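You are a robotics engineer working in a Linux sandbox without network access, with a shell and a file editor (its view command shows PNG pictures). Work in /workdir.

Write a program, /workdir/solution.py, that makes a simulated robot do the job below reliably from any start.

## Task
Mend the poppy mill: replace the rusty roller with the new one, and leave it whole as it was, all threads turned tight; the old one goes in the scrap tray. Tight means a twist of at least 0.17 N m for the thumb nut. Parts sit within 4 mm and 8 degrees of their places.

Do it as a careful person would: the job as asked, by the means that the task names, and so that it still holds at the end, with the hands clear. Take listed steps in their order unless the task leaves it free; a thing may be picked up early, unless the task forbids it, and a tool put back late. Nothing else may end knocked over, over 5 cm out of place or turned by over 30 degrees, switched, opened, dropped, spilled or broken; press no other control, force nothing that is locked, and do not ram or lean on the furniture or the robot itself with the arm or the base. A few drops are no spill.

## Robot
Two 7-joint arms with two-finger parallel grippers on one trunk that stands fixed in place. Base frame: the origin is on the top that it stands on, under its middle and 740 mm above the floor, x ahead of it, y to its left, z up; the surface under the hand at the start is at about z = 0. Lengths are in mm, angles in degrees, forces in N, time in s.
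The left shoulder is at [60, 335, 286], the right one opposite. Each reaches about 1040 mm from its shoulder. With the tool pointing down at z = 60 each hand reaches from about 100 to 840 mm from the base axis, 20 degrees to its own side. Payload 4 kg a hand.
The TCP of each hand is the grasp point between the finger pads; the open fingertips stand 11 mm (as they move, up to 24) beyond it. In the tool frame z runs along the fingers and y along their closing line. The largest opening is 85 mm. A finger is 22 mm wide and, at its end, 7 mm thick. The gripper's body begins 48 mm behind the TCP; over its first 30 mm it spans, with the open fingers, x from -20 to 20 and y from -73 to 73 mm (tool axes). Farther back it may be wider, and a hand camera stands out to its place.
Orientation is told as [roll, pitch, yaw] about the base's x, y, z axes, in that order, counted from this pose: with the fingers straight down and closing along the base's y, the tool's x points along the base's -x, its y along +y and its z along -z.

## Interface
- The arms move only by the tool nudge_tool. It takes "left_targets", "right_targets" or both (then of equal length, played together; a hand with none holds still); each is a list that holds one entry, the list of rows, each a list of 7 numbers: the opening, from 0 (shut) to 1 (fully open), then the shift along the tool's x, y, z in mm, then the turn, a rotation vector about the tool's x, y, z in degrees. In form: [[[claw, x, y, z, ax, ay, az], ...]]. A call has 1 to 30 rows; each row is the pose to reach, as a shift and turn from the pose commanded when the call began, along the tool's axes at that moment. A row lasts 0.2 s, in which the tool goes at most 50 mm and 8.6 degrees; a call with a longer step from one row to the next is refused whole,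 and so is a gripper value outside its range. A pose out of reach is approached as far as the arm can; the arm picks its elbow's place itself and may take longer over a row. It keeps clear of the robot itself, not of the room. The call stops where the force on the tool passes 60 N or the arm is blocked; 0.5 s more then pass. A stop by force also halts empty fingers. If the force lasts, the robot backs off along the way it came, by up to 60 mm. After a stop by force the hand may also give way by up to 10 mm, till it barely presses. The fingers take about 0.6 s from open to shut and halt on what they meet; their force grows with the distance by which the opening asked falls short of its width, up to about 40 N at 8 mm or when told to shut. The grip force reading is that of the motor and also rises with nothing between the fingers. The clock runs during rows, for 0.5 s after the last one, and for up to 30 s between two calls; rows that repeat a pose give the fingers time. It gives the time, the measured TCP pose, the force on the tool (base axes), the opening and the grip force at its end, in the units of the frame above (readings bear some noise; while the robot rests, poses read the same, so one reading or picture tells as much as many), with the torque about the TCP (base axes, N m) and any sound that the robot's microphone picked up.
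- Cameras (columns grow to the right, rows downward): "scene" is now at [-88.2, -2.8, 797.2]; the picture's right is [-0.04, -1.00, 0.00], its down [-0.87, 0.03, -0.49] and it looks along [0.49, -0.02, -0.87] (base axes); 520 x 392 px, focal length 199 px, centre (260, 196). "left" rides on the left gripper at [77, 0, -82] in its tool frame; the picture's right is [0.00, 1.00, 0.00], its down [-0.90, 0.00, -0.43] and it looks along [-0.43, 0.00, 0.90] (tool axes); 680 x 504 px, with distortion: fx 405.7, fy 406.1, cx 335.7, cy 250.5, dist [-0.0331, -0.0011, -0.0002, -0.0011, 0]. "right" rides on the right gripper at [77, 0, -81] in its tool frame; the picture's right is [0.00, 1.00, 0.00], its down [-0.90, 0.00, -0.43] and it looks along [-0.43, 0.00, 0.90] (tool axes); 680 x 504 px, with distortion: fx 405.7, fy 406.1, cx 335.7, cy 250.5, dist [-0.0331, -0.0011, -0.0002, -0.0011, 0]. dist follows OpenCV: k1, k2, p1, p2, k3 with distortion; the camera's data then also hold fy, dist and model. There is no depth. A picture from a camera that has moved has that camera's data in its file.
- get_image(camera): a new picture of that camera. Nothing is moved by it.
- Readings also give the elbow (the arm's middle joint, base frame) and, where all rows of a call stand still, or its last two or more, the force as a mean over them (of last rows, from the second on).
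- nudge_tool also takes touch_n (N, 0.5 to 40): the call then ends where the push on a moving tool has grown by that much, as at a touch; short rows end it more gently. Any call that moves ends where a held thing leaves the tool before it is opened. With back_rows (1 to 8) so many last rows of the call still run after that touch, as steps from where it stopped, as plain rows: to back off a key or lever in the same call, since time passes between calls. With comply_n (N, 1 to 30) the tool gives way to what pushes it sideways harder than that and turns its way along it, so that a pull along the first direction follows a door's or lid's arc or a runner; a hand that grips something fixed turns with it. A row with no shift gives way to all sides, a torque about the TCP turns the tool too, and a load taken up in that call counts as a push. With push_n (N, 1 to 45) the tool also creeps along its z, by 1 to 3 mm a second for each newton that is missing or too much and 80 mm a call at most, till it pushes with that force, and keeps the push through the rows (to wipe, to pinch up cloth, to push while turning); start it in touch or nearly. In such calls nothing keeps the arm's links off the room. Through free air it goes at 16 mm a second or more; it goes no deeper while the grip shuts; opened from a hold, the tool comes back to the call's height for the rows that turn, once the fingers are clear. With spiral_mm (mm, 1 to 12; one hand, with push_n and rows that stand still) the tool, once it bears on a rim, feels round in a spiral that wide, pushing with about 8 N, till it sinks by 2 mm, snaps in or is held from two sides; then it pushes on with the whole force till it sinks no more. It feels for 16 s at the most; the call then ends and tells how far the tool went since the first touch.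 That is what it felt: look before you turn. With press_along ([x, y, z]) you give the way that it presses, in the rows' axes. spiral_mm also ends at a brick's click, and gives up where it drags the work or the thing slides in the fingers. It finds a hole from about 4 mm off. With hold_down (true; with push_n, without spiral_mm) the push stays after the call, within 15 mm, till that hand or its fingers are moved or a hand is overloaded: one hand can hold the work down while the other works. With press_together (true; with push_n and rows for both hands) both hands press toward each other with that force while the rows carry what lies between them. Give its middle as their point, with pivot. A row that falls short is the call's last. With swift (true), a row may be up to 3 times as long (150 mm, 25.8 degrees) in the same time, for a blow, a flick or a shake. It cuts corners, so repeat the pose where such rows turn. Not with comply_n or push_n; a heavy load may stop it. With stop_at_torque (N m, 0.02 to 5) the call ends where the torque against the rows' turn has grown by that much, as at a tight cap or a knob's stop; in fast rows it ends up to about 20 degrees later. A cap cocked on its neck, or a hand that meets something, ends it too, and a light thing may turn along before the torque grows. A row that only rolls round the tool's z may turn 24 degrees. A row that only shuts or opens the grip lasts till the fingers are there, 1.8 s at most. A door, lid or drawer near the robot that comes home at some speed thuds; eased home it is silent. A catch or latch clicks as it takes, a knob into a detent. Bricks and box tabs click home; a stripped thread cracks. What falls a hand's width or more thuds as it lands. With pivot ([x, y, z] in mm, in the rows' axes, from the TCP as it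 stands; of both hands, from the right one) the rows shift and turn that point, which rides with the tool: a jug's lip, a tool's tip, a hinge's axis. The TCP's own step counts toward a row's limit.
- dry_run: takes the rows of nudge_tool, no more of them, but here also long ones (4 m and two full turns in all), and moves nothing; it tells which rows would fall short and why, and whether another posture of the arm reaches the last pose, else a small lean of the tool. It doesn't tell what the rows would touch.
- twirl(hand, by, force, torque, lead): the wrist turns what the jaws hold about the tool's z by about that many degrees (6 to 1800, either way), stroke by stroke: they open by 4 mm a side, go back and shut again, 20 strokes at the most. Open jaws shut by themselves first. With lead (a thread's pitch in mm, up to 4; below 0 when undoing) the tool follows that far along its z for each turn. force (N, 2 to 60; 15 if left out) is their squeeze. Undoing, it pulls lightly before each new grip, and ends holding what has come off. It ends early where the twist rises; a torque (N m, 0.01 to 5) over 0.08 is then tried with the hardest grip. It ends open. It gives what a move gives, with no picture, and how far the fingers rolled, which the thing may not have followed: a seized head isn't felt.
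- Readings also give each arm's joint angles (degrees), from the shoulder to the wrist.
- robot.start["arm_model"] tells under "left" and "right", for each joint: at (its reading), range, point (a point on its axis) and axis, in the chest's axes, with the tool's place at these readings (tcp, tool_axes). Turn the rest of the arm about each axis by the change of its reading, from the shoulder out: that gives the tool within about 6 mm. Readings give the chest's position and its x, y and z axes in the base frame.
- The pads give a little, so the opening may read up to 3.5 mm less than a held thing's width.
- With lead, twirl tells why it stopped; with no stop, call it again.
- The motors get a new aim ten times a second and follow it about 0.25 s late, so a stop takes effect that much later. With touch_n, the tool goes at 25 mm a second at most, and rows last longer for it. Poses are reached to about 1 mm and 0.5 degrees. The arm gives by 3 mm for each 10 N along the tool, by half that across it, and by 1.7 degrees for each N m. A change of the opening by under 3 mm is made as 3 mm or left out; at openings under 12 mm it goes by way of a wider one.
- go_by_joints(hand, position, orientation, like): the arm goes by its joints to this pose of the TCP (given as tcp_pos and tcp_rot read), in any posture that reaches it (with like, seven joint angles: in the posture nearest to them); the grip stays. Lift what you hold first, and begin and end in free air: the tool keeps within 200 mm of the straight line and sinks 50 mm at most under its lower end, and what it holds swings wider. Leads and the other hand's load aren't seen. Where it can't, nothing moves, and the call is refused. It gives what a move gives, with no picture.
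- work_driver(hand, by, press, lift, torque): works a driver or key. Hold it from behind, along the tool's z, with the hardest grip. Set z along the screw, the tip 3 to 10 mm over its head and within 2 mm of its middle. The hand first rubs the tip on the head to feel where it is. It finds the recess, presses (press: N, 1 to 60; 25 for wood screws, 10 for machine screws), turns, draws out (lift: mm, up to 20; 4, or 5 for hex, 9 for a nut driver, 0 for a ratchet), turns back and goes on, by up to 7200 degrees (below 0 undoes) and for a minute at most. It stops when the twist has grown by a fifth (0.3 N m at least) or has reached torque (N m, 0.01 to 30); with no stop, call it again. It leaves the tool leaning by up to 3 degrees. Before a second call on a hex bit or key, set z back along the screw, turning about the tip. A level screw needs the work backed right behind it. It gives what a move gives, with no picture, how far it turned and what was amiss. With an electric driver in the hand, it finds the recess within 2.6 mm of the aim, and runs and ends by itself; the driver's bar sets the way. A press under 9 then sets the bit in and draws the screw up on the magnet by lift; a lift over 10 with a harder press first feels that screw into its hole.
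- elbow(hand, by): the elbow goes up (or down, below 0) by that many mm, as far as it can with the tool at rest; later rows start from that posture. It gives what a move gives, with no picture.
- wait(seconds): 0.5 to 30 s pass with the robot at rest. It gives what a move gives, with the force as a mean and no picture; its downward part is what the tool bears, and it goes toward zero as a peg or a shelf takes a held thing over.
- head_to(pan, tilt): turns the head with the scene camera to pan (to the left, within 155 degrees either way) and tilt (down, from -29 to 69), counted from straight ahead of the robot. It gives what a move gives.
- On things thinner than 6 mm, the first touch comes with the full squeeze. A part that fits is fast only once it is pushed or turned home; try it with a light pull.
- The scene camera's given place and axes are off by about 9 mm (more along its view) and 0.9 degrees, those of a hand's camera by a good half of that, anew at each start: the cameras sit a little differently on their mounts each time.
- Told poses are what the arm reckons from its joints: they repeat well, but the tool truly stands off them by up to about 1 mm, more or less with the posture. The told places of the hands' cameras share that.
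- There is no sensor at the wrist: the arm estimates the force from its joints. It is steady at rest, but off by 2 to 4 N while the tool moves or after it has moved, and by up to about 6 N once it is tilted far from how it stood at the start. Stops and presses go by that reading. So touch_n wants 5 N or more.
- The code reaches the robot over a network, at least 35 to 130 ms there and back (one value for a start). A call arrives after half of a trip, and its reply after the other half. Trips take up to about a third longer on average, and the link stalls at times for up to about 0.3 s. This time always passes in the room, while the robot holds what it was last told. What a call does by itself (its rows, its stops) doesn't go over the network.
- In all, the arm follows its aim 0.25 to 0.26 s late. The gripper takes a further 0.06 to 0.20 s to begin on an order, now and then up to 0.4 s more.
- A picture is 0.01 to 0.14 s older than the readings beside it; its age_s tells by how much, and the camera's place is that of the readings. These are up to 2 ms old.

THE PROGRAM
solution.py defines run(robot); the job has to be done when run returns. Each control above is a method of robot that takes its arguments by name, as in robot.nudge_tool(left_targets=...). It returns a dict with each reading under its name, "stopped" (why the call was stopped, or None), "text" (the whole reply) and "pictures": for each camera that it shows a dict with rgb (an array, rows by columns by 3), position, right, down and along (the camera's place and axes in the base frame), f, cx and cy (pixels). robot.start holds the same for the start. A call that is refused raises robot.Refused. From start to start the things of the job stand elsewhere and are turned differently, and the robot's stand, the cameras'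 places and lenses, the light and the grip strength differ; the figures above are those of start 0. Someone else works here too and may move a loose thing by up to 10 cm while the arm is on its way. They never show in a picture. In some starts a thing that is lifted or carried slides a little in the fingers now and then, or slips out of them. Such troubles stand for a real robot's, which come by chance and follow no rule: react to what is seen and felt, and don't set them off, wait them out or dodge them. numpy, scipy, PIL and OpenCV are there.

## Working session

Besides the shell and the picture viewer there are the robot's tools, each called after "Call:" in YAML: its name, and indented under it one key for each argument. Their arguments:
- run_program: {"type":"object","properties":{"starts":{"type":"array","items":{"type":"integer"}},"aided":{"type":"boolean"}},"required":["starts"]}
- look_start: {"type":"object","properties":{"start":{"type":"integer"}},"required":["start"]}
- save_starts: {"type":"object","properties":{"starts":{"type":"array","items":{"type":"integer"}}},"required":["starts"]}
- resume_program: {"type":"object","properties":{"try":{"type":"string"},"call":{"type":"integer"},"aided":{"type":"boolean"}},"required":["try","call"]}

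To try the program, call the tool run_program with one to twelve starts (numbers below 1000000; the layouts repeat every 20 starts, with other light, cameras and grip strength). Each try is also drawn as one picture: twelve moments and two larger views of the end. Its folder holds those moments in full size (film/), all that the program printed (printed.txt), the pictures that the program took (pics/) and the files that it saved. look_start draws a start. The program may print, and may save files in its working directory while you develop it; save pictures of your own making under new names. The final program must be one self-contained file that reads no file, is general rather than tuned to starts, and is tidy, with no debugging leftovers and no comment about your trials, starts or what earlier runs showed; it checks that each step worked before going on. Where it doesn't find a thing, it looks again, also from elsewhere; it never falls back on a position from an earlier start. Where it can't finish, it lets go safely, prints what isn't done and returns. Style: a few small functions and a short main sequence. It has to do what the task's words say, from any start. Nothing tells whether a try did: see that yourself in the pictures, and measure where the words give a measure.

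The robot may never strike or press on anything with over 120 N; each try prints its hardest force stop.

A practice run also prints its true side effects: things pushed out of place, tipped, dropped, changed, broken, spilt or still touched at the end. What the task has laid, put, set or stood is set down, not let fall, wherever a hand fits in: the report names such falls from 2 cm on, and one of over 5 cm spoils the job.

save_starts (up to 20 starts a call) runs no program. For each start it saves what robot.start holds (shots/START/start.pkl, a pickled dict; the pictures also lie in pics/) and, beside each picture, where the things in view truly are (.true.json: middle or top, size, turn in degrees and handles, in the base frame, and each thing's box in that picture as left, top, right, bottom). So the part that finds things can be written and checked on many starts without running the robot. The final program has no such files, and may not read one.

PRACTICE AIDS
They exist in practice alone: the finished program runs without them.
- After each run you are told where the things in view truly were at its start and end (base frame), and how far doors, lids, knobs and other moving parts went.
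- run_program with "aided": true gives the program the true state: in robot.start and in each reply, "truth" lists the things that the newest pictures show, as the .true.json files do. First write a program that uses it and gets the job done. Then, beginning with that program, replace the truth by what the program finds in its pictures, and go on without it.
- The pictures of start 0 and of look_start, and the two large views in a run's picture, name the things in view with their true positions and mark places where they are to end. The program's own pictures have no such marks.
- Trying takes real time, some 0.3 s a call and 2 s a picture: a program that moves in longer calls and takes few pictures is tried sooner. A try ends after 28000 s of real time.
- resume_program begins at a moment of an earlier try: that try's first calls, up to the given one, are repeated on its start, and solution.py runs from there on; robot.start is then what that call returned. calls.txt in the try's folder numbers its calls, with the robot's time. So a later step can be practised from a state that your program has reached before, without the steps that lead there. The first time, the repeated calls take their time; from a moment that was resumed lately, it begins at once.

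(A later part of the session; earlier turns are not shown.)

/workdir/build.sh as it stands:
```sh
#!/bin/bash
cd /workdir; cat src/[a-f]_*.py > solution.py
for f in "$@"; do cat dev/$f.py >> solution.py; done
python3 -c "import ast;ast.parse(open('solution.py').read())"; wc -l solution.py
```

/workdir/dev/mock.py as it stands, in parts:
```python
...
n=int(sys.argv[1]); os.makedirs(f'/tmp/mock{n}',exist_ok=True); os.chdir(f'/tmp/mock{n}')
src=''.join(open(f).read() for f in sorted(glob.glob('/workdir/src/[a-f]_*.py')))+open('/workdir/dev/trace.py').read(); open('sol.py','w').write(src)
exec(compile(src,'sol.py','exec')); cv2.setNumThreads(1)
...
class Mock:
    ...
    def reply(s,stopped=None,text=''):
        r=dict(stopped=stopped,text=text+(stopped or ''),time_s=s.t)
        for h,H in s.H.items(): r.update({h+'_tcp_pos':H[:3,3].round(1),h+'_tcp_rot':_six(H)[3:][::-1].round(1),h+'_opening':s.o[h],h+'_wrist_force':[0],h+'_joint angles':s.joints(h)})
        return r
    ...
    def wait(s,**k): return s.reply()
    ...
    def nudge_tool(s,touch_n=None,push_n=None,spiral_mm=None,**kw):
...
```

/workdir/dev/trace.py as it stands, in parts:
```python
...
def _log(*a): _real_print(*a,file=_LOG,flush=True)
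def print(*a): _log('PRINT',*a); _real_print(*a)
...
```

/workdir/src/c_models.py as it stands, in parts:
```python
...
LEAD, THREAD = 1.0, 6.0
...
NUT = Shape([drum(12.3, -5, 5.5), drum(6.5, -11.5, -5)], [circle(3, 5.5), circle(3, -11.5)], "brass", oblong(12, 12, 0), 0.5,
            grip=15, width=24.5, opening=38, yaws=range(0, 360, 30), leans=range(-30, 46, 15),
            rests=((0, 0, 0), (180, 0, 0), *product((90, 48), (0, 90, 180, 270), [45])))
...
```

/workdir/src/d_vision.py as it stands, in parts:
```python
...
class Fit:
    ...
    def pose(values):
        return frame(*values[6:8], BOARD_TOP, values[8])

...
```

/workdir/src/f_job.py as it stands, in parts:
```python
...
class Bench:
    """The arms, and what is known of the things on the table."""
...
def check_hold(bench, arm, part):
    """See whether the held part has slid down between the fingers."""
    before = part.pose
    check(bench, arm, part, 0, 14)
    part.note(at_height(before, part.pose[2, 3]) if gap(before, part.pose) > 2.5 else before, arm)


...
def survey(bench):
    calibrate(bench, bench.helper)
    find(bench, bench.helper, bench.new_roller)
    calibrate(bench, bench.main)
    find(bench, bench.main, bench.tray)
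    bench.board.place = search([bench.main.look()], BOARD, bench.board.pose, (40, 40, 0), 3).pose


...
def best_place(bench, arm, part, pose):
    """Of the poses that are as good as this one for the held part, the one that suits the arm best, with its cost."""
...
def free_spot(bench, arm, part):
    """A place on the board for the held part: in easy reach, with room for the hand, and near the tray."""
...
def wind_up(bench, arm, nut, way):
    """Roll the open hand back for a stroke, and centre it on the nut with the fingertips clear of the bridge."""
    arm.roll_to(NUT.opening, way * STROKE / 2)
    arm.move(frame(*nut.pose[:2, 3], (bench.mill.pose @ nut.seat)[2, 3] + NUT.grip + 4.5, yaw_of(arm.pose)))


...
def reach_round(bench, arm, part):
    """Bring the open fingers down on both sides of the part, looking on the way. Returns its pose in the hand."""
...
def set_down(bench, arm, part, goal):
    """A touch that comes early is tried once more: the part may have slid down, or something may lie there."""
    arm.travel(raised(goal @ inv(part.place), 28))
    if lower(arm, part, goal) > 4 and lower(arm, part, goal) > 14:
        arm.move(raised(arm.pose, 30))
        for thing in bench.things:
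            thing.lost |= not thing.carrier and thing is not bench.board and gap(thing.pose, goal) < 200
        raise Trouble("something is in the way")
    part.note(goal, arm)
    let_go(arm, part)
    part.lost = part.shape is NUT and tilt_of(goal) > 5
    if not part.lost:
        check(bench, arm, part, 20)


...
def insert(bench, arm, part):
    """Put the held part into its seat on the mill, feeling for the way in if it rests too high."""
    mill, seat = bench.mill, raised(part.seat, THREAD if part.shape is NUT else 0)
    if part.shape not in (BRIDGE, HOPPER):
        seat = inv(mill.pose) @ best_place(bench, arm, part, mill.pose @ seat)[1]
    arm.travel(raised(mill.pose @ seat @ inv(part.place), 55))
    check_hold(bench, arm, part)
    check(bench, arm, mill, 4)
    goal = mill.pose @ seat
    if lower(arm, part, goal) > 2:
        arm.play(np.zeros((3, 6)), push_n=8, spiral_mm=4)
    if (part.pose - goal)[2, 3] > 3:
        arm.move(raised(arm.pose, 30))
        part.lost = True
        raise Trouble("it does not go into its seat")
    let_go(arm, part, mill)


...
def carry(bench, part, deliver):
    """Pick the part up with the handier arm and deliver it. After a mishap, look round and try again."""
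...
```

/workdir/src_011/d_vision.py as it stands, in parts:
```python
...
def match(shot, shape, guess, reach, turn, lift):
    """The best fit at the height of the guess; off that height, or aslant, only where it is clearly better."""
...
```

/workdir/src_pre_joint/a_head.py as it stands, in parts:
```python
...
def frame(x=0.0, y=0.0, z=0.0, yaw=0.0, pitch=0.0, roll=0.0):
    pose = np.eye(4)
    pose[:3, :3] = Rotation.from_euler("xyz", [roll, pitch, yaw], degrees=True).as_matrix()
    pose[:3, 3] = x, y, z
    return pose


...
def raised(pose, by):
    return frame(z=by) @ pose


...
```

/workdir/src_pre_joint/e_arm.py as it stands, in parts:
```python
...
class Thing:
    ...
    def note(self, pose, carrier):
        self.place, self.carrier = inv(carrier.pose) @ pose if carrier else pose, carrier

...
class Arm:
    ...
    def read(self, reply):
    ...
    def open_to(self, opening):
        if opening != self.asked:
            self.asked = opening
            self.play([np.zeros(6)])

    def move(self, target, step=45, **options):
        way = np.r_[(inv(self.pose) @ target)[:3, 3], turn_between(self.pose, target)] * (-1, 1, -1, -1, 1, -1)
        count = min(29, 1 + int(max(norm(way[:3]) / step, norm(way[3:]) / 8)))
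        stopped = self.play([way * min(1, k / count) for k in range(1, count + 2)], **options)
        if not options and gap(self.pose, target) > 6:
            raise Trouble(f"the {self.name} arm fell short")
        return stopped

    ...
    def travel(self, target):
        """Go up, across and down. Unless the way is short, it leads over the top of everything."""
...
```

```bash
cd /workdir && grep -A2 "^NUT" src_011/c_models.py | cut -c1-200; grep -A6 "def wind_up" src_011/f_job.py; cat > dev/drop.py <<'E'


# ================= dev: drop tests =================
_rng=np.random.default_rng(int(_time.time()*1000)%100000); _install=install
def _twist(bench,arm,nut):
    reach_round(bench,arm,nut); wind_up(bench,arm,nut,-.3); arm.open_to(0); T=[]
    for k in range(9):
        r=arm.robot.nudge_tool(**{arm.name+'_targets':[[[0,0,0,0,0,0,-1.5*(k>0)*(1+3*(k>5))]]*3]}); arm.read(r); T.append(r[arm.name+'_ft_torque'][2])
    _log('TWIST',T); arm.open_to(NUT.opening); arm.move(raised(arm.pose,50))
def _fall(bench,arm,part):
    part.note(part.pose,None); part.lost=True; arm.open_to(part.shape.opening); arm.robot.wait(seconds=2); _log('DROPPED',part.name,'rt%d'%(_time.time()-_T0))
def _drop(bench,arm,nut):
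    goal=best_place(bench,arm,nut,bench.mill.pose@raised(nut.seat,THREAD))[1]
    arm.travel(frame(*_rng.normal(0,2.5,2))@raised(goal@inv(nut.place),_rng.uniform(20,45)))
    check_hold(bench,arm,nut); _fall(bench,arm,nut)
def _drop_roller(bench,arm,part):
    arm.travel(raised(free_spot(bench,arm,part)@inv(part.place),_rng.uniform(30,120))); _fall(bench,arm,part)
def _run(robot):
    global install
    bench=Bench(robot); survey(bench); carry(bench,bench.hopper,park); nut=bench.nuts[_rng.integers(2)]
    _twist(bench,bench.main,nut)
    install=_drop
    for k in range(5):
        if _time.time()-_T0<1350: carry(bench,nut,install)
    install=_install; carry(bench,nut,install); _twist(bench,bench.main,nut)
    if _time.time()-_T0<2000: carry(bench,bench.new_roller,_drop_roller); carry(bench,bench.new_roller,park)
_LIMIT=2400
E
sed -i "s#+open('/workdir/dev/trace.py').read();#+open('/workdir/dev/trace.py').read()+(open('/workdir/dev/'+os.environ['X']+'.py').read() if 'X' in os.environ else '');#; s/h+'_wrist_force':\[0\],/h+'_wrist_force':[0],h+'_ft_torque':[0,0,0],/" dev/mock.py
(X=drop timeout 500 python3 dev/mock.py 3 > /tmp/m3.out 2>&1 &); timeout 500 python3 dev/mock.py 2 13 > /tmp/m2.out 2>&1; cut -c1-250 /tmp/m2.out /tmp/m3.out; grep "FIND" /tmp/mock2/log.txt | cut -c1-220
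```

```text
NUT = Shape([drum(12.3, 6.7, 17)], [circle(3, 17)], needed=0.5, spin=YAW, grip=30, width=24.5, opening=38)
HOPPER = Shape([box(104, 58, 76, 87), np.vstack([oblong(46, 38, 33), oblong(103, 57, 76)]), box(46, 38, 9, 33)],
               [oblong(98, 52, 87)], "blue", np.vstack([oblong(101, 20, 87), oblong(60, 55, 87)]), 0.55,
def wind_up(arm, nut, way):
    """Roll the open hand back for a stroke, and centre it on the nut."""
    arm.roll_to(NUT.opening, way * STROKE / 2)
    arm.move(frame(*apply(nut.pose, (0, 0, NUT.grip)), yaw_of(arm.pose)))


def unscrew(arm, nut):
The new roller: the new roller is not where it was
The bridge: it slipped out of the fingers
The bridge: the bridge is not where it was
The thumb nut: the thumb nut is not where it was
The thumb nut: it did not come up with the hand
The thumb nut: it slipped out of the fingers
The thumb nut: it slipped out of the fingers
The mill is mended, and the rusty roller is in the scrap tray.
2 END [('bridge', '-0 0 68 0'), ('hopper', '-0 0 83 -0'), ('mb nut', '41 0 104 57'), ('mb nut', '-41 0 104 57'), ('roller', '-0 -17 62 -90')] rusty 0 0 21 90
3 END [('bridge', '0 0 68 -0'), ('hopper', '232 23 0 -22'), ('mb nut', '41 -0 104 -78'), ('mb nut', '-41 0 104 -0'), ('roller', '-180 -37 17 -22')] rusty -205 -15 62 112
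   FIND mill s1 1:75/0 at 283.0 -42.4 14.0 -57.1 0.0 0.0 moved -7.8 -44.9 0.0 32.9 ERR -5.6 1.5 -0.0 cpu4.0
   FIND new roller s8 1:90/0 3:88/0 3:88/0 at 308.9 188.0 30.9 -175.0 0.0 0.0 moved -3.3 -19.1 -0.1 -85.0 ERR 0.1 0.0 -0.1 cpu7.2
   FIND mill s9 1:71/0 at 276.4 -33.6 14.0 -57.0 0.0 0.0 moved -5.4 -2.0 0.0 0.0 ERR -0.0 -5.7 0.0 cpu4.0
   FIND tray s14 1:100/0 at 337.2 -330.0 14.0 90.0 0.0 0.0 moved -14.4 -10.3 0.0 -0.2 ERR -0.2 0.0 0.0 cpu1.3
   FIND new roller s41 1:86/0 15 02 3:86/0 3:85/1 at 295.7 154.9 30.9 -176.9 0.0 0.0 moved 16.0 31.8 0.0 -1.9 ERR 0.0 0.0 -0.1 cpu7.4
   FIND bridge s52 1:96/0 27 13 3:97/0 3:98/0 at 448.4 39.5 14.0 -90.1 0.0 0.0 moved 5.5 -0.7 -165.0 0.0 ERR -0.0 -0.0 0.0 cpu10.0
   FIND bridge s57 1:95/0 22 15 3:99/0 3:99/0 at 469.0 26.5 14.0 -95.2 0.0 0.0 moved 13.0 20.7 0.0 -5.1 ERR -0.0 0.0 -0.0 cpu10.1
   FIND thumb nut s76 1:97/0 1:33/90 10 05 3:99/0 3:26/0 3:99/0 3:46/1 at 359.0 -215.4 25.5 -149.9 0.0 0.0 moved -15.6 32.7 0.0 0.1 ERR 0.0 0.0 0.0 tilt0/0 cpu31.4
   FIND thumb nut s81 1:86/90 1:31/48 09 03 3:90/90 3:23/48 3:90/91 3:20/46 at 368.0 -220.6 26.3 0.0 90.0 28.2 moved -4.3 9.4 0.8 0.0 ERR -0.1 0.1 0.0 tilt89/90 cpu26.7
   FIND thumb nut s86 1:94/90 1:55/0 10 05 3:95/90 3:37/90 3:95/90 3:51/2 at 329.4 -194.9 26.3 0.0 90.0 59.7 moved 0.0 0.2 0.0 -15.0 ERR 0.0 -0.0 0.0 tilt89/90 cpu31.4
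   FIND thumb nut s91 1:90/180 1:55/0 12 06 3:92/180 3:44/48 3:92/180 3:68/0 at 334.0 -191.4 19.5 120.0 0.0 -180.0 moved 177.8 5.7 -0.7 90.0 ERR 0.0 -0.0 0.0 tilt179/179 cpu33.7
   FIND thumb nut s96 1:87/90 1:53/0 10 04 3:92/90 3:35/90 3:92/90 3:69/1 at 329.2 -194.9 26.3 0.0 90.0 -90.0 moved -0.0 -0.8 0.3 -90.0 ERR -0.1 -0.1 0.0 tilt89/89 cpu29.0
   FIND thumb nut s101 1:97/48 1:31/48 10 05 3:96/48 3:33/0 3:96/48 3:69/1 at 329.2 -194.9 26.4 90.3 48.0 0.0 moved 0.1 -0.0 -0.1 0.2 ERR 0.0 0.0 0.0 tilt48/48 cpu29.6
   FIND thumb nut s109 1:95/48 1:55/0 12 05 3:92/48 3:30/0 3:91/48 3:51/180 at 335.4 -199.5 26.4 169.6 48.0 -0.0 moved 4.4 -6.0 -169.9 75.2 ERR -0.1 -0.0 0.0 tilt48/48 cpu30.2
   FIND thumb nut s117 1:98/0 1:53/0 08 05 3:33/0 3:37/90 3:33/1 3:52/42 1:98/0 1:53/0 07 08 3:99/0 3:48/48 3:99/0 3:56/2 at 354.1 -220.1 25.5 -150.2 0.0 0.0 moved -8.2 34.2 -4.1 -0.2 ERR 0.0 0.0 0.0 tilt0/0 cpu63.0
```

```bash
cd /workdir && ./build.sh trace drop
```

```text
1120 solution.py
```

Call:
run_program:
  starts: [300,301,302,304,306,307,310,312,315,319]
  aided: true

```text
start 300: the program ran to its end; ended at 762 s after 339 calls; force stops 0; side effects: none; picture: runs/012_start300/film.png
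truly, at the start (base frame, mm): poppy mill stand middle [306.0, 30.0, 66.0], turned -111.0 degrees; crank roller middle [315.0, 3.0, 64.0], turned -111.0 degrees; roller middle [374.0, 234.0, 31.0], turned -101.0 degrees; bearing bridge middle [306.0, 30.0, 94.0], turned -111.0 degrees; poppy hopper middle [306.0, 30.0, 141.0], turned -111.0 degrees; thumb nut middle [321.0, 69.0, 114.0], turned -111.0 degrees; thumb nut middle [292.0, -8.0, 114.0], turned -111.0 degrees; rusty roller middle [290.0, 36.0, 76.0], turned -111.0 degrees; scrap tray top [303.0, -277.0, 18.0], turned -90.0 degrees; poppy mill leaflet middle [585.0, -50.0, 133.0], turned -90.0 degrees; scrap tray middle [303.0, -277.0, 25.0], turned -90.0 degrees; poppy mill board middle [301.0, -12.0, 17.0], turned -90.0 degrees
truly, at the end (base frame, mm): poppy mill stand middle [304.0, 28.0, 66.0], turned -112.0 degrees; crank roller middle [313.0, 1.0, 64.0], turned -112.0 degrees; roller middle [371.0, 235.0, 31.0], turned -101.0 degrees; bearing bridge middle [304.0, 28.0, 94.0], turned -112.0 degrees; poppy hopper middle [413.0, -260.0, 58.0], turned -90.0 degrees; thumb nut middle [320.0, 66.0, 114.0], turned -112.0 degrees; thumb nut middle [289.0, -10.0, 114.0], turned 89.0 degrees; rusty roller middle [287.0, 35.0, 76.0], turned -112.0 degrees; scrap tray top [303.0, -277.0, 18.0], turned -90.0 degrees; poppy mill board middle [301.0, -12.0, 17.0], turned -90.0 degrees; poppy mill leaflet middle [585.0, -50.0, 133.0], turned -90.0 degrees; scrap tray middle [303.0, -277.0, 25.0], turned -90.0 degrees

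start 301: the program ran to its end; ended at 597 s after 225 calls; force stops 0; side effects: none; picture: runs/012_start301/film.png
truly, at the start (base frame, mm): poppy mill stand middle [337.0, -49.0, 66.0], turned -61.0 degrees; crank roller middle [364.0, -60.0, 64.0], turned -61.0 degrees; roller middle [343.0, 277.0, 31.0], turned -52.0 degrees; bearing bridge middle [337.0, -49.0, 94.0], turned -61.0 degrees; poppy hopper middle [337.0, -49.0, 141.0], turned -61.0 degrees; thumb nut middle [317.0, -13.0, 114.0], turned -61.0 degrees; thumb nut middle [357.0, -85.0, 114.0], turned -61.0 degrees; rusty roller middle [322.0, -58.0, 76.0], turned -61.0 degrees; scrap tray top [322.0, -303.0, 18.0], turned -90.0 degrees; scrap tray middle [322.0, -303.0, 25.0], turned -90.0 degrees; poppy mill leaflet middle [609.0, 97.0, 133.0], turned -91.0 degrees; poppy mill board middle [320.0, -38.0, 17.0], turned -90.0 degrees
truly, at the end (base frame, mm): poppy mill stand middle [337.0, -48.0, 66.0], turned -61.0 degrees; crank roller middle [364.0, -59.0, 64.0], turned -61.0 degrees; roller middle [341.0, 275.0, 31.0], turned -52.0 degrees; bearing bridge middle [337.0, -48.0, 94.0], turned -61.0 degrees; poppy hopper middle [435.0, -286.0, 58.0], turned -90.0 degrees; thumb nut middle [342.0, -54.0, 97.0], turned 51.0 degrees; thumb nut middle [357.0, -84.0, 114.0], turned -61.0 degrees; rusty roller middle [321.0, -57.0, 76.0], turned -61.0 degrees; scrap tray top [322.0, -303.0, 18.0], turned -90.0 degrees; scrap tray middle [322.0, -303.0, 25.0], turned -90.0 degrees; poppy mill board middle [320.0, -38.0, 17.0], turned -90.0 degrees; poppy mill leaflet middle [609.0, 97.0, 133.0], turned -91.0 degrees
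Traceback (most recent call last):
  File "solution.py", line 1091, in run
    try: _run(_Robot(robot))
         ~~~~^^^^^^^^^^^^^^^
  File "solution.py", line 1117, in _run
    if _time.time()-_T0<1350: carry(bench,nut,install)
                              ~~~~~^^^^^^^^^^^^^^^^^^^
  File "solution.py", line 983, in carry
    find(bench, arm, thing)
    ~~~~^^^^^^^^^^^^^^^^^^^
  File "solution.py", line 1073, in g
    try: return fn(bench,arm,thing,*a)
                ~~^^^^^^^^^^^^^^^^^^^^
  File "solution.py", line 710, in find
    raise Impasse(f"the {thing.name} is not to be found")
<run_path>.Impasse: the thumb nut is not to be found

start 302: the program ran to its end; ended at 875 s after 356 calls; force stops 0; side effects: mill nut1 on the floor; picture: runs/012_start302/film.png
truly, at the start (base frame, mm): poppy mill stand middle [281.0, -37.0, 66.0], turned -57.0 degrees; crank roller middle [308.0, -46.0, 64.0], turned -57.0 degrees; roller middle [309.0, 189.0, 31.0], turned 95.0 degrees; bearing bridge middle [281.0, -37.0, 94.0], turned -57.0 degrees; poppy hopper middle [281.0, -37.0, 141.0], turned -57.0 degrees; thumb nut middle [259.0, -3.0, 114.0], turned -57.0 degrees; thumb nut middle [304.0, -71.0, 114.0], turned -57.0 degrees; rusty roller middle [266.0, -47.0, 76.0], turned -57.0 degrees; scrap tray top [337.0, -330.0, 18.0], turned -90.0 degrees; poppy mill leaflet middle [621.0, -86.0, 133.0], turned -90.0 degrees; scrap tray middle [337.0, -330.0, 25.0], turned -90.0 degrees; poppy mill board middle [339.0, -65.0, 17.0], turned -90.0 degrees
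truly, at the end (base frame, mm): poppy mill stand middle [274.0, -38.0, 66.0], turned -51.0 degrees; crank roller middle [301.0, -44.0, 64.0], turned -51.0 degrees; roller middle [306.0, 188.0, 31.0], turned 95.0 degrees; bearing bridge middle [274.0, -38.0, 94.0], turned -51.0 degrees; poppy hopper middle [448.0, -313.0, 58.0], turned -91.0 degrees; thumb nut middle [248.0, -6.0, 114.0], turned -50.0 degrees; thumb nut middle [-121.0, 51.0, -731.0], turned -174.0 degrees; rusty roller middle [260.0, -49.0, 76.0], turned -51.0 degrees; scrap tray top [337.0, -330.0, 18.0], turned -90.0 degrees; poppy mill board middle [339.0, -65.0, 17.0], turned -90.0 degrees; scrap tray middle [337.0, -330.0, 25.0], turned -90.0 degrees; poppy mill leaflet middle [621.0, -86.0, 133.0], turned -90.0 degrees
The thumb nut: the thumb nut is not where it was
The thumb nut: it did not come up with the hand
The thumb nut: it did not come up with the hand
The thumb nut: it did not come up with the hand
The thumb nut: it did not come up with the hand
The thumb nut: it did not come up with the hand
The thumb nut: it did not come up with the hand
The thumb nut: the thumb nut is not where it was
The thumb nut: the thumb nut is not where it was
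 reach_round(bench, arm, part)
  File "solution.py", line 870, in reach_round
    arm.travel(raised(part.pose @ inv(hold), 50))
    ~~~~~~~~~~^^^^^^^^^^^^^^^^^^^^^^^^^^^^^^^^^^^
  File "solution.py", line 576, in travel
    self.swing(levelled(target, height))
    ~~~~~~~~~~^^^^^^^^^^^^^^^^^^^^^^^^^^
  File "solution.py", line 555, in swing
    self.read(self.robot.go_by_joints(hand=self.name, position=target[:3, 3].tolist(),
              ~~~~~~~~~~~~~~~~~~~~~~~^^^^^^^^^^^^^^^^^^^^^^^^^^^^^^^^^^^^^^^^^^^^^^^^^
                                      orientation=angles.tolist(), like=like.tolist()))
                                      ^^^^^^^^^^^^^^^^^^^^^^^^^^^^^^^^^^^^^^^^^^^^^^^^
  File "solution.py", line 1046, in call
    if _time.time()-_T0>_LIMIT: raise SystemExit('real time budget')
                                ^^^^^^^^^^^^^^^^^^^^^^^^^^^^^^^^^^^^
SystemExit: real time budget

start 304: the program ran to its end; ended at 836 s after 305 calls; force stops 0; side effects: none; picture: runs/012_start304/film.png
truly, at the start (base frame, mm): poppy mill stand middle [375.0, -76.0, 66.0], turned -100.0 degrees; crank roller middle [389.0, -101.0, 64.0], turned -100.0 degrees; roller middle [365.0, 290.0, 31.0], turned -138.0 degrees; bearing bridge middle [375.0, -76.0, 94.0], turned -100.0 degrees; poppy hopper middle [375.0, -76.0, 141.0], turned -100.0 degrees; thumb nut middle [383.0, -36.0, 114.0], turned -100.0 degrees; thumb nut middle [368.0, -116.0, 114.0], turned -100.0 degrees; rusty roller middle [358.0, -73.0, 76.0], turned -100.0 degrees; scrap tray top [354.0, -296.0, 18.0], turned -90.0 degrees; scrap tray middle [354.0, -296.0, 25.0], turned -90.0 degrees; poppy mill board middle [354.0, -31.0, 17.0], turned -90.0 degrees; poppy mill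 leaflet middle [635.0, 0.0, 133.0], turned -90.0 degrees
truly, at the end (base frame, mm): poppy mill stand middle [376.0, -77.0, 66.0], turned -99.0 degrees; crank roller middle [390.0, -102.0, 64.0], turned -99.0 degrees; roller middle [367.0, 288.0, 31.0], turned -138.0 degrees; bearing bridge middle [376.0, -77.0, 94.0], turned -99.0 degrees; poppy hopper middle [465.0, -299.0, 58.0], turned -90.0 degrees; thumb nut middle [382.0, -37.0, 114.0], turned -99.0 degrees; thumb nut middle [196.0, -231.0, 27.0], turned -166.0 degrees; rusty roller middle [358.0, -74.0, 76.0], turned -99.0 degrees; scrap tray top [355.0, -299.0, 18.0], turned -90.0 degrees; poppy mill board middle [354.0, -31.0, 17.0], turned -90.0 degrees; scrap tray middle [355.0, -299.0, 25.0], turned -90.0 degrees; poppy mill leaflet middle [635.0, 0.0, 133.0], turned -90.0 degrees
The thumb nut: the thumb nut is not where it was
The thumb nut: the thumb nut is not where it was
The thumb nut: the thumb nut is not where it was
^^^^^^^^^^^^^^^^^^^^^^^^^^^^
  File "solution.py", line 578, in travel
    self.follow(at_height(self.pose, max(self.pose[2, 3], target[2, 3])), target)
    ~~~~~~~~~~~^^^^^^^^^^^^^^^^^^^^^^^^^^^^^^^^^^^^^^^^^^^^^^^^^^^^^^^^^^^^^^^^^^
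  File "solution.py", line 563, in follow
    self.move(station)
    ~~~~~~~~~^^^^^^^^^
  File "solution.py", line 512, in move
    stopped = self.play([way * min(1, k / count) for k in range(1, count + 2)], **options)
  File "solution.py", line 499, in play
    stopped = self.read(self.robot.nudge_tool(**{self.name + "_targets": [rows]}, **options))["stopped"]
                        ~~~~~~~~~~~~~~~~~~~~~^^^^^^^^^^^^^^^^^^^^^^^^^^^^^^^^^^^^^^^^^^^^^^^
  File "solution.py", line 1046, in call
    if _time.time()-_T0>_LIMIT: raise SystemExit('real time budget')
                                ^^^^^^^^^^^^^^^^^^^^^^^^^^^^^^^^^^^^
SystemExit: real time budget

start 306: the program ran to its end; ended at 917 s after 356 calls; force stops 0; side effects: none; picture: runs/012_start306/film.png
truly, at the start (base frame, mm): poppy mill stand middle [277.0, -53.0, 66.0], turned -108.0 degrees; crank roller middle [287.0, -79.0, 64.0], turned -108.0 degrees; roller middle [321.0, 251.0, 31.0], turned 170.0 degrees; bearing bridge middle [277.0, -53.0, 94.0], turned -108.0 degrees; poppy hopper middle [277.0, -53.0, 141.0], turned -108.0 degrees; thumb nut middle [265.0, -92.0, 114.0], turned -108.0 degrees; rusty roller middle [260.0, -47.0, 76.0], turned -108.0 degrees; scrap tray top [331.0, -344.0, 18.0], turned -91.0 degrees; scrap tray middle [331.0, -344.0, 25.0], turned -91.0 degrees; poppy mill leaflet middle [624.0, -83.0, 133.0], turned -89.0 degrees; poppy mill board middle [334.0, -79.0, 17.0], turned -91.0 degrees
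truly, at the end (base frame, mm): poppy mill stand middle [277.0, -53.0, 66.0], turned -108.0 degrees; crank roller middle [287.0, -80.0, 64.0], turned -108.0 degrees; roller middle [321.0, 249.0, 31.0], turned 170.0 degrees; bearing bridge middle [277.0, -53.0, 94.0], turned -108.0 degrees; poppy hopper middle [444.0, -347.0, 58.0], turned 90.0 degrees; thumb nut middle [289.0, -14.0, 114.0], turned -108.0 degrees; thumb nut middle [512.0, -253.0, 13.0], turned 155.0 degrees; rusty roller middle [261.0, -48.0, 76.0], turned -108.0 degrees; scrap tray top [331.0, -344.0, 18.0], turned -91.0 degrees; poppy mill leaflet middle [624.0, -83.0, 133.0], turned -89.0 degrees; scrap tray middle [331.0, -344.0, 25.0], turned -91.0 degrees; poppy mill board middle [334.0, -79.0, 17.0], turned -91.0 degrees
The thumb nut: the thumb nut is not where it was
The thumb nut: the fingers met something on the way down
The thumb nut: the fingers met something on the way down
The thumb nut: the fingers met something on the way down
The thumb nut: the fingers met something on the way down
The thumb nut: the fingers met something on the way down
The thumb nut: the fingers met something on the way down
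The thumb nut: the fingers met something on the way down
The thumb nut: the fingers met something on the way down
 ~~~~~~~~~~^^^^^^^^^^^^^^^^^^^^^^^^^^^^^^^^^^^
  File "solution.py", line 575, in travel
    self.follow(at_height(self.pose, start), levelled(self.pose, start))
    ~~~~~~~~~~~^^^^^^^^^^^^^^^^^^^^^^^^^^^^^^^^^^^^^^^^^^^^^^^^^^^^^^^^^
  File "solution.py", line 563, in follow
    self.move(station)
    ~~~~~~~~~^^^^^^^^^
  File "solution.py", line 512, in move
    stopped = self.play([way * min(1, k / count) for k in range(1, count + 2)], **options)
  File "solution.py", line 499, in play
    stopped = self.read(self.robot.nudge_tool(**{self.name + "_targets": [rows]}, **options))["stopped"]
                        ~~~~~~~~~~~~~~~~~~~~~^^^^^^^^^^^^^^^^^^^^^^^^^^^^^^^^^^^^^^^^^^^^^^^
  File "solution.py", line 1046, in call
    if _time.time()-_T0>_LIMIT: raise SystemExit('real time budget')
                                ^^^^^^^^^^^^^^^^^^^^^^^^^^^^^^^^^^^^
SystemExit: real time budget

start 307: the program ran to its end; ended at 855 s after 329 calls; force stops 0; side effects: none; picture: runs/012_start307/film.png
truly, at the start (base frame, mm): poppy mill stand middle [266.0, 10.0, 66.0], turned -106.0 degrees; crank roller middle [277.0, -17.0, 64.0], turned -106.0 degrees; roller middle [414.0, 249.0, 31.0], turned -54.0 degrees; bearing bridge middle [266.0, 10.0, 94.0], turned -106.0 degrees; poppy hopper middle [266.0, 10.0, 141.0], turned -106.0 degrees; rusty roller middle [249.0, 14.0, 76.0], turned -106.0 degrees; scrap tray top [337.0, -296.0, 18.0], turned -89.0 degrees; scrap tray middle [337.0, -296.0, 25.0], turned -89.0 degrees; poppy mill leaflet middle [633.0, 8.0, 133.0], turned -90.0 degrees; poppy mill board middle [334.0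, -31.0, 17.0], turned -89.0 degrees
truly, at the end (base frame, mm): poppy mill stand middle [266.0, 9.0, 66.0], turned -106.0 degrees; crank roller middle [277.0, -18.0, 64.0], turned -106.0 degrees; roller middle [412.0, 248.0, 31.0], turned -54.0 degrees; bearing bridge middle [266.0, 9.0, 94.0], turned -106.0 degrees; poppy hopper middle [448.0, -288.0, 58.0], turned -90.0 degrees; thumb nut middle [277.0, 48.0, 114.0], turned -106.0 degrees; thumb nut middle [263.0, 11.0, 100.0], turned -106.0 degrees; rusty roller middle [249.0, 13.0, 76.0], turned -105.0 degrees; scrap tray top [337.0, -296.0, 18.0], turned -89.0 degrees; poppy mill board middle [334.0, -31.0, 17.0], turned -89.0 degrees; scrap tray middle [337.0, -296.0, 25.0], turned -89.0 degrees; poppy mill leaflet middle [633.0, 8.0, 133.0], turned -90.0 degrees
The thumb nut: the fingers met something on the way down
 in carry
    find(bench, arm, thing)
    ~~~~^^^^^^^^^^^^^^^^^^^
  File "solution.py", line 1073, in g
    try: return fn(bench,arm,thing,*a)
                ~~^^^^^^^^^^^^^^^^^^^^
  File "solution.py", line 705, in find
    fits.append(look_round(bench, arm, thing, spot))
                ~~~~~~~~~~^^^^^^^^^^^^^^^^^^^^^^^^^
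  File "solution.py", line 693, in look_round
    shots.append(arm.look(sought))
                 ~~~~~~~~^^^^^^^^
  File "solution.py", line 1059, in _look2
    shot=_look(self,hidden); _N[1]+=1
  File "solution.py", line 595, in look
    picture = self.robot.get_image(camera=self.name)["pictures"][self.name]
              ~~~~~~~~~~~~~~~~~~~~^^^^^^^^^^^^^^^^^^
  File "solution.py", line 1046, in call
    if _time.time()-_T0>_LIMIT: raise SystemExit('real time budget')
                                ^^^^^^^^^^^^^^^^^^^^^^^^^^^^^^^^^^^^
SystemExit: real time budget

start 310: the program ran to its end; ended at 828 s after 296 calls; force stops 0; side effects: none; picture: runs/012_start310/film.png
truly, at the start (base frame, mm): poppy mill stand middle [397.0, -30.0, 66.0], turned -63.0 degrees; crank roller middle [423.0, -42.0, 64.0], turned -63.0 degrees; roller middle [429.0, 136.0, 31.0], turned -170.0 degrees; bearing bridge middle [397.0, -30.0, 94.0], turned -63.0 degrees; poppy hopper middle [397.0, -30.0, 141.0], turned -63.0 degrees; thumb nut middle [378.0, 7.0, 114.0], turned -63.0 degrees; thumb nut middle [415.0, -66.0, 114.0], turned -63.0 degrees; rusty roller middle [381.0, -38.0, 76.0], turned -63.0 degrees; scrap tray top [313.0, -351.0, 18.0], turned -94.0 degrees; scrap tray middle [313.0, -351.0, 25.0], turned -94.0 degrees; poppy mill board middle [331.0, -86.0, 17.0], turned -94.0 degrees; poppy mill leaflet middle [635.0, -100.0, 133.0], turned -90.0 degrees
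truly, at the end (base frame, mm): poppy mill stand middle [397.0, -32.0, 66.0], turned -64.0 degrees; crank roller middle [423.0, -44.0, 64.0], turned -64.0 degrees; roller middle [430.0, 133.0, 31.0], turned -170.0 degrees; bearing bridge middle [397.0, -32.0, 94.0], turned -64.0 degrees; poppy hopper middle [425.0, -350.0, 58.0], turned -94.0 degrees; thumb nut middle [379.0, 5.0, 114.0], turned -64.0 degrees; thumb nut middle [401.0, -34.0, 96.0], turned -101.0 degrees; rusty roller middle [381.0, -40.0, 76.0], turned -64.0 degrees; scrap tray top [313.0, -351.0, 18.0], turned -94.0 degrees; poppy mill leaflet middle [635.0, -100.0, 133.0], turned -90.0 degrees; poppy mill board middle [331.0, -86.0, 17.0], turned -94.0 degrees; scrap tray middle [313.0, -351.0, 25.0], turned -94.0 degrees
The thumb nut: the fingers met something on the way down
The thumb nut: the thumb nut is not where it was
^^^^^^^^^^^
  File "solution.py", line 682, in look_round
    arm.travel(arm.viewpoint(spot, 120 if arm.load else 0))
    ~~~~~~~~~~^^^^^^^^^^^^^^^^^^^^^^^^^^^^^^^^^^^^^^^^^^^^^
  File "solution.py", line 576, in travel
    self.swing(levelled(target, height))
    ~~~~~~~~~~^^^^^^^^^^^^^^^^^^^^^^^^^^
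  File "solution.py", line 555, in swing
    self.read(self.robot.go_by_joints(hand=self.name, position=target[:3, 3].tolist(),
              ~~~~~~~~~~~~~~~~~~~~~~~^^^^^^^^^^^^^^^^^^^^^^^^^^^^^^^^^^^^^^^^^^^^^^^^^
                                      orientation=angles.tolist(), like=like.tolist()))
                                      ^^^^^^^^^^^^^^^^^^^^^^^^^^^^^^^^^^^^^^^^^^^^^^^^
  File "solution.py", line 1046, in call
    if _time.time()-_T0>_LIMIT: raise SystemExit('real time budget')
                                ^^^^^^^^^^^^^^^^^^^^^^^^^^^^^^^^^^^^
SystemExit: real time budget

start 312: the program ran to its end; ended at 933 s after 419 calls; force stops 0; side effects: mill nut1 is still touched; picture: runs/012_start312/film.png
truly, at the start (base frame, mm): poppy mill stand middle [275.0, -22.0, 66.0], turned -44.0 degrees; crank roller middle [303.0, -25.0, 64.0], turned -44.0 degrees; roller middle [350.0, 319.0, 31.0], turned 110.0 degrees; bearing bridge middle [275.0, -22.0, 94.0], turned -44.0 degrees; poppy hopper middle [275.0, -22.0, 141.0], turned -44.0 degrees; thumb nut middle [245.0, 6.0, 114.0], turned -44.0 degrees; thumb nut middle [304.0, -51.0, 114.0], turned -44.0 degrees; rusty roller middle [263.0, -35.0, 76.0], turned -44.0 degrees; scrap tray top [310.0, -215.0, 18.0], turned -90.0 degrees; poppy mill leaflet middle [585.0, 50.0, 133.0], turned -90.0 degrees; scrap tray middle [310.0, -215.0, 25.0], turned -90.0 degrees; poppy mill board middle [310.0, 50.0, 17.0], turned -90.0 degrees
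truly, at the end (base frame, mm): poppy mill stand middle [275.0, -23.0, 66.0], turned -44.0 degrees; crank roller middle [305.0, -25.0, 64.0], turned -44.0 degrees; roller middle [348.0, 318.0, 31.0], turned 110.0 degrees; bearing bridge middle [275.0, -23.0, 94.0], turned -44.0 degrees; poppy hopper middle [421.0, -188.0, 58.0], turned -91.0 degrees; thumb nut middle [246.0, 6.0, 114.0], turned -44.0 degrees; thumb nut middle [305.0, -52.0, 119.0], turned 9.0 degrees; rusty roller middle [263.0, -36.0, 76.0], turned -44.0 degrees; poppy mill board middle [310.0, 50.0, 17.0], turned -90.0 degrees; scrap tray middle [310.0, -215.0, 25.0], turned -90.0 degrees; poppy mill leaflet middle [602.0, 53.0, 133.0], turned -86.0 degrees
The thumb nut: the thumb nut is not where it was
The thumb nut: the fingers met something on the way down
The thumb nut: the fingers met something on the way down
The thumb nut: it slipped out of the fingers
ile "solution.py", line 530, in roll_to
    self.roll(opening, last_joint + wrap(self.posture(self.pose)[2] - last_joint) - twist)
    ~~~~~~~~~^^^^^^^^^^^^^^^^^^^^^^^^^^^^^^^^^^^^^^^^^^^^^^^^^^^^^^^^^^^^^^^^^^^^^^^^^^^^^
  File "solution.py", line 525, in roll
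    self.play(np.linspace(np.zeros(6), (0, 0, depth, 0, 0, angle), 2 + int(abs(angle) / 23.5)))
    ~~~~~~~~~^^^^^^^^^^^^^^^^^^^^^^^^^^^^^^^^^^^^^^^^^^^^^^^^^^^^^^^^^^^^^^^^^^^^^^^^^^^^^^^^^^
  File "solution.py", line 499, in play
    stopped = self.read(self.robot.nudge_tool(**{self.name + "_targets": [rows]}, **options))["stopped"]
                        ~~~~~~~~~~~~~~~~~~~~~^^^^^^^^^^^^^^^^^^^^^^^^^^^^^^^^^^^^^^^^^^^^^^^
  File "solution.py", line 1046, in call
    if _time.time()-_T0>_LIMIT: raise SystemExit('real time budget')
                                ^^^^^^^^^^^^^^^^^^^^^^^^^^^^^^^^^^^^
SystemExit: real time budget

start 315: the program ran to its end; ended at 831 s after 322 calls; force stops 0; side effects: mill nut0 on the floor; picture: runs/012_start315/film.png
truly, at the start (base frame, mm): poppy mill stand middle [267.0, 42.0, 66.0], turned -107.0 degrees; crank roller middle [277.0, 16.0, 64.0], turned -107.0 degrees; roller middle [371.0, 332.0, 31.0], turned -72.0 degrees; bearing bridge middle [267.0, 42.0, 94.0], turned -107.0 degrees; poppy hopper middle [267.0, 42.0, 141.0], turned -107.0 degrees; thumb nut middle [279.0, 82.0, 114.0], turned -107.0 degrees; thumb nut middle [255.0, 3.0, 114.0], turned -107.0 degrees; rusty roller middle [250.0, 48.0, 76.0], turned -107.0 degrees; scrap tray top [310.0, -215.0, 18.0], turned -90.0 degrees; poppy mill leaflet middle [585.0, 50.0, 133.0], turned -90.0 degrees; poppy mill board middle [310.0, 50.0, 17.0], turned -90.0 degrees; scrap tray middle [310.0, -215.0, 25.0], turned -90.0 degrees
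truly, at the end (base frame, mm): poppy mill stand middle [267.0, 42.0, 66.0], turned -109.0 degrees; crank roller middle [277.0, 15.0, 64.0], turned -109.0 degrees; roller middle [368.0, 331.0, 31.0], turned -72.0 degrees; bearing bridge middle [267.0, 42.0, 94.0], turned -109.0 degrees; poppy hopper middle [421.0, -197.0, 58.0], turned -90.0 degrees; thumb nut middle [-1107.0, 480.0, -727.0], turned 53.0 degrees; thumb nut middle [254.0, 3.0, 114.0], turned -108.0 degrees; rusty roller middle [251.0, 47.0, 76.0], turned -109.0 degrees; scrap tray top [310.0, -215.0, 18.0], turned -90.0 degrees; poppy mill board middle [310.0, 50.0, 17.0], turned -90.0 degrees; poppy mill leaflet middle [585.0, 50.0, 133.0], turned -90.0 degrees; scrap tray middle [310.0, -215.0, 25.0], turned -90.0 degrees
The thumb nut: it did not come up with the hand
The thumb nut: the thumb nut is not where it was
The thumb nut: it did not come up with the hand
The thumb nut: it did not come up with the hand
The thumb nut: it did not come up with the hand
 ~~~~~~~~~~^^^^^^^^^^^^^^^^^^^^^^^^^^^^^^^^^^^
  File "solution.py", line 575, in travel
    self.follow(at_height(self.pose, start), levelled(self.pose, start))
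    ~~~~~~~~~~~^^^^^^^^^^^^^^^^^^^^^^^^^^^^^^^^^^^^^^^^^^^^^^^^^^^^^^^^^
  File "solution.py", line 563, in follow
    self.move(station)
    ~~~~~~~~~^^^^^^^^^
  File "solution.py", line 512, in move
    stopped = self.play([way * min(1, k / count) for k in range(1, count + 2)], **options)
  File "solution.py", line 499, in play
    stopped = self.read(self.robot.nudge_tool(**{self.name + "_targets": [rows]}, **options))["stopped"]
                        ~~~~~~~~~~~~~~~~~~~~~^^^^^^^^^^^^^^^^^^^^^^^^^^^^^^^^^^^^^^^^^^^^^^^
  File "solution.py", line 1046, in call
    if _time.time()-_T0>_LIMIT: raise SystemExit('real time budget')
                                ^^^^^^^^^^^^^^^^^^^^^^^^^^^^^^^^^^^^
SystemExit: real time budget

start 319: the program ran to its end; ended at 846 s after 341 calls; force stops 0; side effects: none; picture: runs/012_start319/film.png
truly, at the start (base frame, mm): poppy mill stand middle [398.0, 48.0, 66.0], turned -54.0 degrees; crank roller middle [426.0, 41.0, 64.0], turned -54.0 degrees; roller middle [382.0, 233.0, 31.0], turned 79.0 degrees; bearing bridge middle [398.0, 48.0, 94.0], turned -54.0 degrees; poppy hopper middle [398.0, 48.0, 141.0], turned -54.0 degrees; thumb nut middle [374.0, 82.0, 114.0], turned -54.0 degrees; thumb nut middle [422.0, 15.0, 114.0], turned -54.0 degrees; rusty roller middle [384.0, 38.0, 76.0], turned -54.0 degrees; scrap tray top [349.0, -261.0, 18.0], turned -88.0 degrees; poppy mill leaflet middle [635.0, -3.0, 133.0], turned -89.0 degrees; scrap tray middle [349.0, -261.0, 25.0], turned -88.0 degrees; poppy mill board middle [339.0, 4.0, 17.0], turned -88.0 degrees
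truly, at the end (base frame, mm): poppy mill stand middle [399.0, 48.0, 66.0], turned -54.0 degrees; crank roller middle [426.0, 41.0, 64.0], turned -54.0 degrees; roller middle [384.0, 232.0, 31.0], turned 79.0 degrees; bearing bridge middle [399.0, 48.0, 94.0], turned -54.0 degrees; poppy hopper middle [264.0, -85.0, 58.0], turned -88.0 degrees; thumb nut middle [375.0, 82.0, 114.0], turned -54.0 degrees; thumb nut middle [519.0, -52.0, 12.0], turned -174.0 degrees; rusty roller middle [384.0, 38.0, 76.0], turned -54.0 degrees; scrap tray top [349.0, -261.0, 18.0], turned -88.0 degrees; poppy mill leaflet middle [635.0, -3.0, 133.0], turned -89.0 degrees; poppy mill board middle [339.0, 4.0, 17.0], turned -88.0 degrees; scrap tray middle [349.0, -261.0, 25.0], turned -88.0 degrees
The thumb nut: it slipped out of the fingers
The thumb nut: the fingers met something on the way down
The thumb nut: the fingers met something on the way down
The thumb nut: the fingers met something on the way down
ine 983, in carry
    find(bench, arm, thing)
    ~~~~^^^^^^^^^^^^^^^^^^^
  File "solution.py", line 1073, in g
    try: return fn(bench,arm,thing,*a)
                ~~^^^^^^^^^^^^^^^^^^^^
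  File "solution.py", line 705, in find
    fits.append(look_round(bench, arm, thing, spot))
                ~~~~~~~~~~^^^^^^^^^^^^^^^^^^^^^^^^^
  File "solution.py", line 683, in look_round
    shots = [arm.look(sought)]
             ~~~~~~~~^^^^^^^^
  File "solution.py", line 1059, in _look2
    shot=_look(self,hidden); _N[1]+=1
  File "solution.py", line 595, in look
    picture = self.robot.get_image(camera=self.name)["pictures"][self.name]
              ~~~~~~~~~~~~~~~~~~~~^^^^^^^^^^^^^^^^^^
  File "solution.py", line 1046, in call
    if _time.time()-_T0>_LIMIT: raise SystemExit('real time budget')
                                ^^^^^^^^^^^^^^^^^^^^^^^^^^^^^^^^^^^^
SystemExit: real time budget
```

```bash
cd /workdir && cat > ev.py <<'E'
# event summary: python3 ev.py 012 [starts]
import sys,re,glob
for f in sorted(glob.glob(f'/workdir/runs/{sys.argv[1]}_start*/log.txt')):
    n=f.split('start')[1].split('/')[0]
    if sys.argv[2:] and n not in sys.argv[2:]: continue
    o=[]
    for l in open(f):
        l=l.strip()
        m=re.match(r'FIND (.*?) s(\d+) (.*) at (\S+) (\S+) (\S+) .*?(?:ERR (\S+) (\S+) (\S+))? ?(tilt\S+)? cpu',l)
        if m and int(m[2])>14: o.append('F%s s%s(%.0f,%.0f,%.0f)e%s %s'%('' if 'nut' in m[1] else ' '+m[1],m[2],*map(float,m.group(4,5,6)),'%.0f'%sum(float(x)**2 for x in m.group(7,8,9))**.5 if m[7] else '?',(m[10] or '')[4:]))
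        elif l.startswith('DROPPED'): o.append('DROP')
        elif l.startswith('TWIST'): o.append(l.replace(', ',' ').replace('0.','.'))
        elif l.startswith('PRINT'):
            k=[k for k in ('not where','not come up','met something','slipped','no way','fell short','not sit','not go into','in the way','mended','Traceback') if k in l]
            o.append('!'+('' if 'nut' in l[:22] else l.split()[2].strip(':')+' ')+k[0] if k else l[:90])
        elif l.startswith('== park thumb'): o.append('park')
        elif l.startswith('END'): o.append(l)
    print(n,'; '.join(o))
E
python3 ev.py 012
```

```text
300 TWIST [.0 -.1 -.07 -.05 -.16 -.07 -.14 .08 .05]; DROP; F s29(321,4,112)e1 180/180; park; F s34(295,-139,26)e1 89/90; park; F s39(305,-133,26)e1 0/0; DROP; F s45(291,-10,123)e0 0/0; TWIST [-.03 -.18 -.37 -.06 -.2 -.19 -.09 -.24 -.01]; END rt2123 cpu182
301 TWIST [.05 -.01 -.05 .02 .0 -.01 .12 .06 -.02]; DROP; F s49(321,-16,164)e78 0/131; !(most Traceback; END rt1832 cpu259
302 TWIST [.11 .19 .11 .06 .07 .12 -.07 .04 .03]; DROP; F s29(259,-2,118)e1 1/0; !not where; F s34(259,0,122)e6 3/0; !not come up; F s42(257,-4,118)e3 48/0; !not come up; F s47(254,-3,118)e3 48/0; !not come up; F s52(251,-4,118)e3 48/0; !not come up; F s57(250,-4,118)e3 48/0; !not come up; F s62(248,-5,118)e4 48/0; !not come up; F s67(247,-5,118)e1 0/0; !not where; F s71(247,-5,118)e1 0/0; !not where; F s75(247,-5,118)e1 0/0; PRINT  reach_round(bench, arm, part); END rt2416 cpu383
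304 TWIST [-.02 -.07 -.06 .01 -.08 -.08 -.07 -.08 -.08]; DROP; F s49(382,-36,118)e? ; !not where; F s63(382,-35,118)e2 2/0; !not where; F s67(385,-35,122)e7 3/0; !not where; F s71(386,-36,122)e7 3/0; PRINT ^^^^^^^^^^^^^^^^^^^^^^^^^^^^; END rt2405 cpu384
306 F tray s15(332,-344,14)e1 ; TWIST [.11 .01 -.02 -.05 -.12 -.08 -.01 .04 -.04]; DROP; F s32(289,-8,130)e14 37/0; !not where; F s43(511,-256,12)e1 89/90; !met something; F s47(511,-255,13)e1 88/90; !met something; F s51(511,-256,12)e1 88/90; !met something; F s55(511,-256,13)e1 88/90; !met something; F s59(511,-256,12)e1 88/90; !met something; F s63(511,-256,13)e1 88/90; !met something; F s67(511,-255,13)e1 87/90; !met something; F s71(511,-255,13)e1 87/90; !met something; F s75(511,-256,12)e1 87/90; PRINT  ~~~~~~~~~~^^^^^^^^^^^^^^^^^^^^^^^^^^^^^^^^^^^; END rt2417 cpu362
307 F tray s17(337,-298,14)e2 ; TWIST [.04 .01 -.09 -.02 .01 -.12 .03 .14 -.02]; DROP; F s32(244,-14,118)e1 89/90; park; F s37(377,-141,26)e1 0/0; DROP; F s63(264,14,103)e7 174/174; !met something; F s71(264,11,103)e6 174/174; PRINT  in carry; END rt2400 cpu354
310 TWIST [.05 -.04 -.08 -.03 .02 -.01 -.04 -.08 -.04]; DROP; F s29(414,-69,123)e1 0/0; DROP; F s45(397,-33,105)e8 50/42; !met something; F s62(382,4,118)e4 48/0; !not where; F s66(382,4,118)e4 48/0; PRINT ^^^^^^^^^^^; END rt2411 cpu390
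312 F tray s16(310,-215,14)e0 ; TWIST [.01 .01 .08 .08 .09 .13 .12 .0 -.06]; DROP; F s31(484,-112,22)e1 89/90; !not where; F s36(487,-112,12)e1 90/90; !met something; F s40(487,-112,12)e1 90/90; !met something; F s44(487,-112,12)e1 90/90; park; F s49(422,44,26)e1 89/90; park; !slipped; F s54(410,57,20)e1 180/180; park; F s59(424,40,26)e1 89/90; park; F s64(424,38,26)e1 0/0; DROP; F s70(305,-51,123)e1 0/0; PRINT ile "solution.py", line 530, in roll_to; END rt2407 cpu293
315 TWIST [-.03 -.08 -.09 -.08 -.08 -.08 -.07 -.05 -.04]; DROP; F s29(256,6,120)e4 2/0; !not come up; F s40(255,5,118)e3 48/0; !not where; F s48(256,3,120)e4 2/0; !not come up; F s55(256,3,119)e3 3/0; !not come up; F s64(258,4,122)e7 3/0; !not come up; F s69(255,5,122)e6 1/0; PRINT  ~~~~~~~~~~^^^^^^^^^^^^^^^^^^^^^^^^^^^^^^^^^^^; END rt2412 cpu385
319 TWIST [.04 -.08 -.06 -.07 -.08 -.11 .03 -.08 -.05]; DROP; F s29(523,-76,12)e1 91/90; park; F s34(448,-263,26)e1 89/90; park; !slipped; F s39(449,-259,26)e1 89/90; park; F s44(451,-263,26)e1 0/0; DROP; F s50(519,-54,13)e1 87/90; !met something; F s54(519,-54,13)e1 88/90; !met something; F s61(519,-54,13)e1 89/90; !met something; F s65(519,-55,13)e1 89/90; PRINT ine 983, in carry; END rt2402 cpu324
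```

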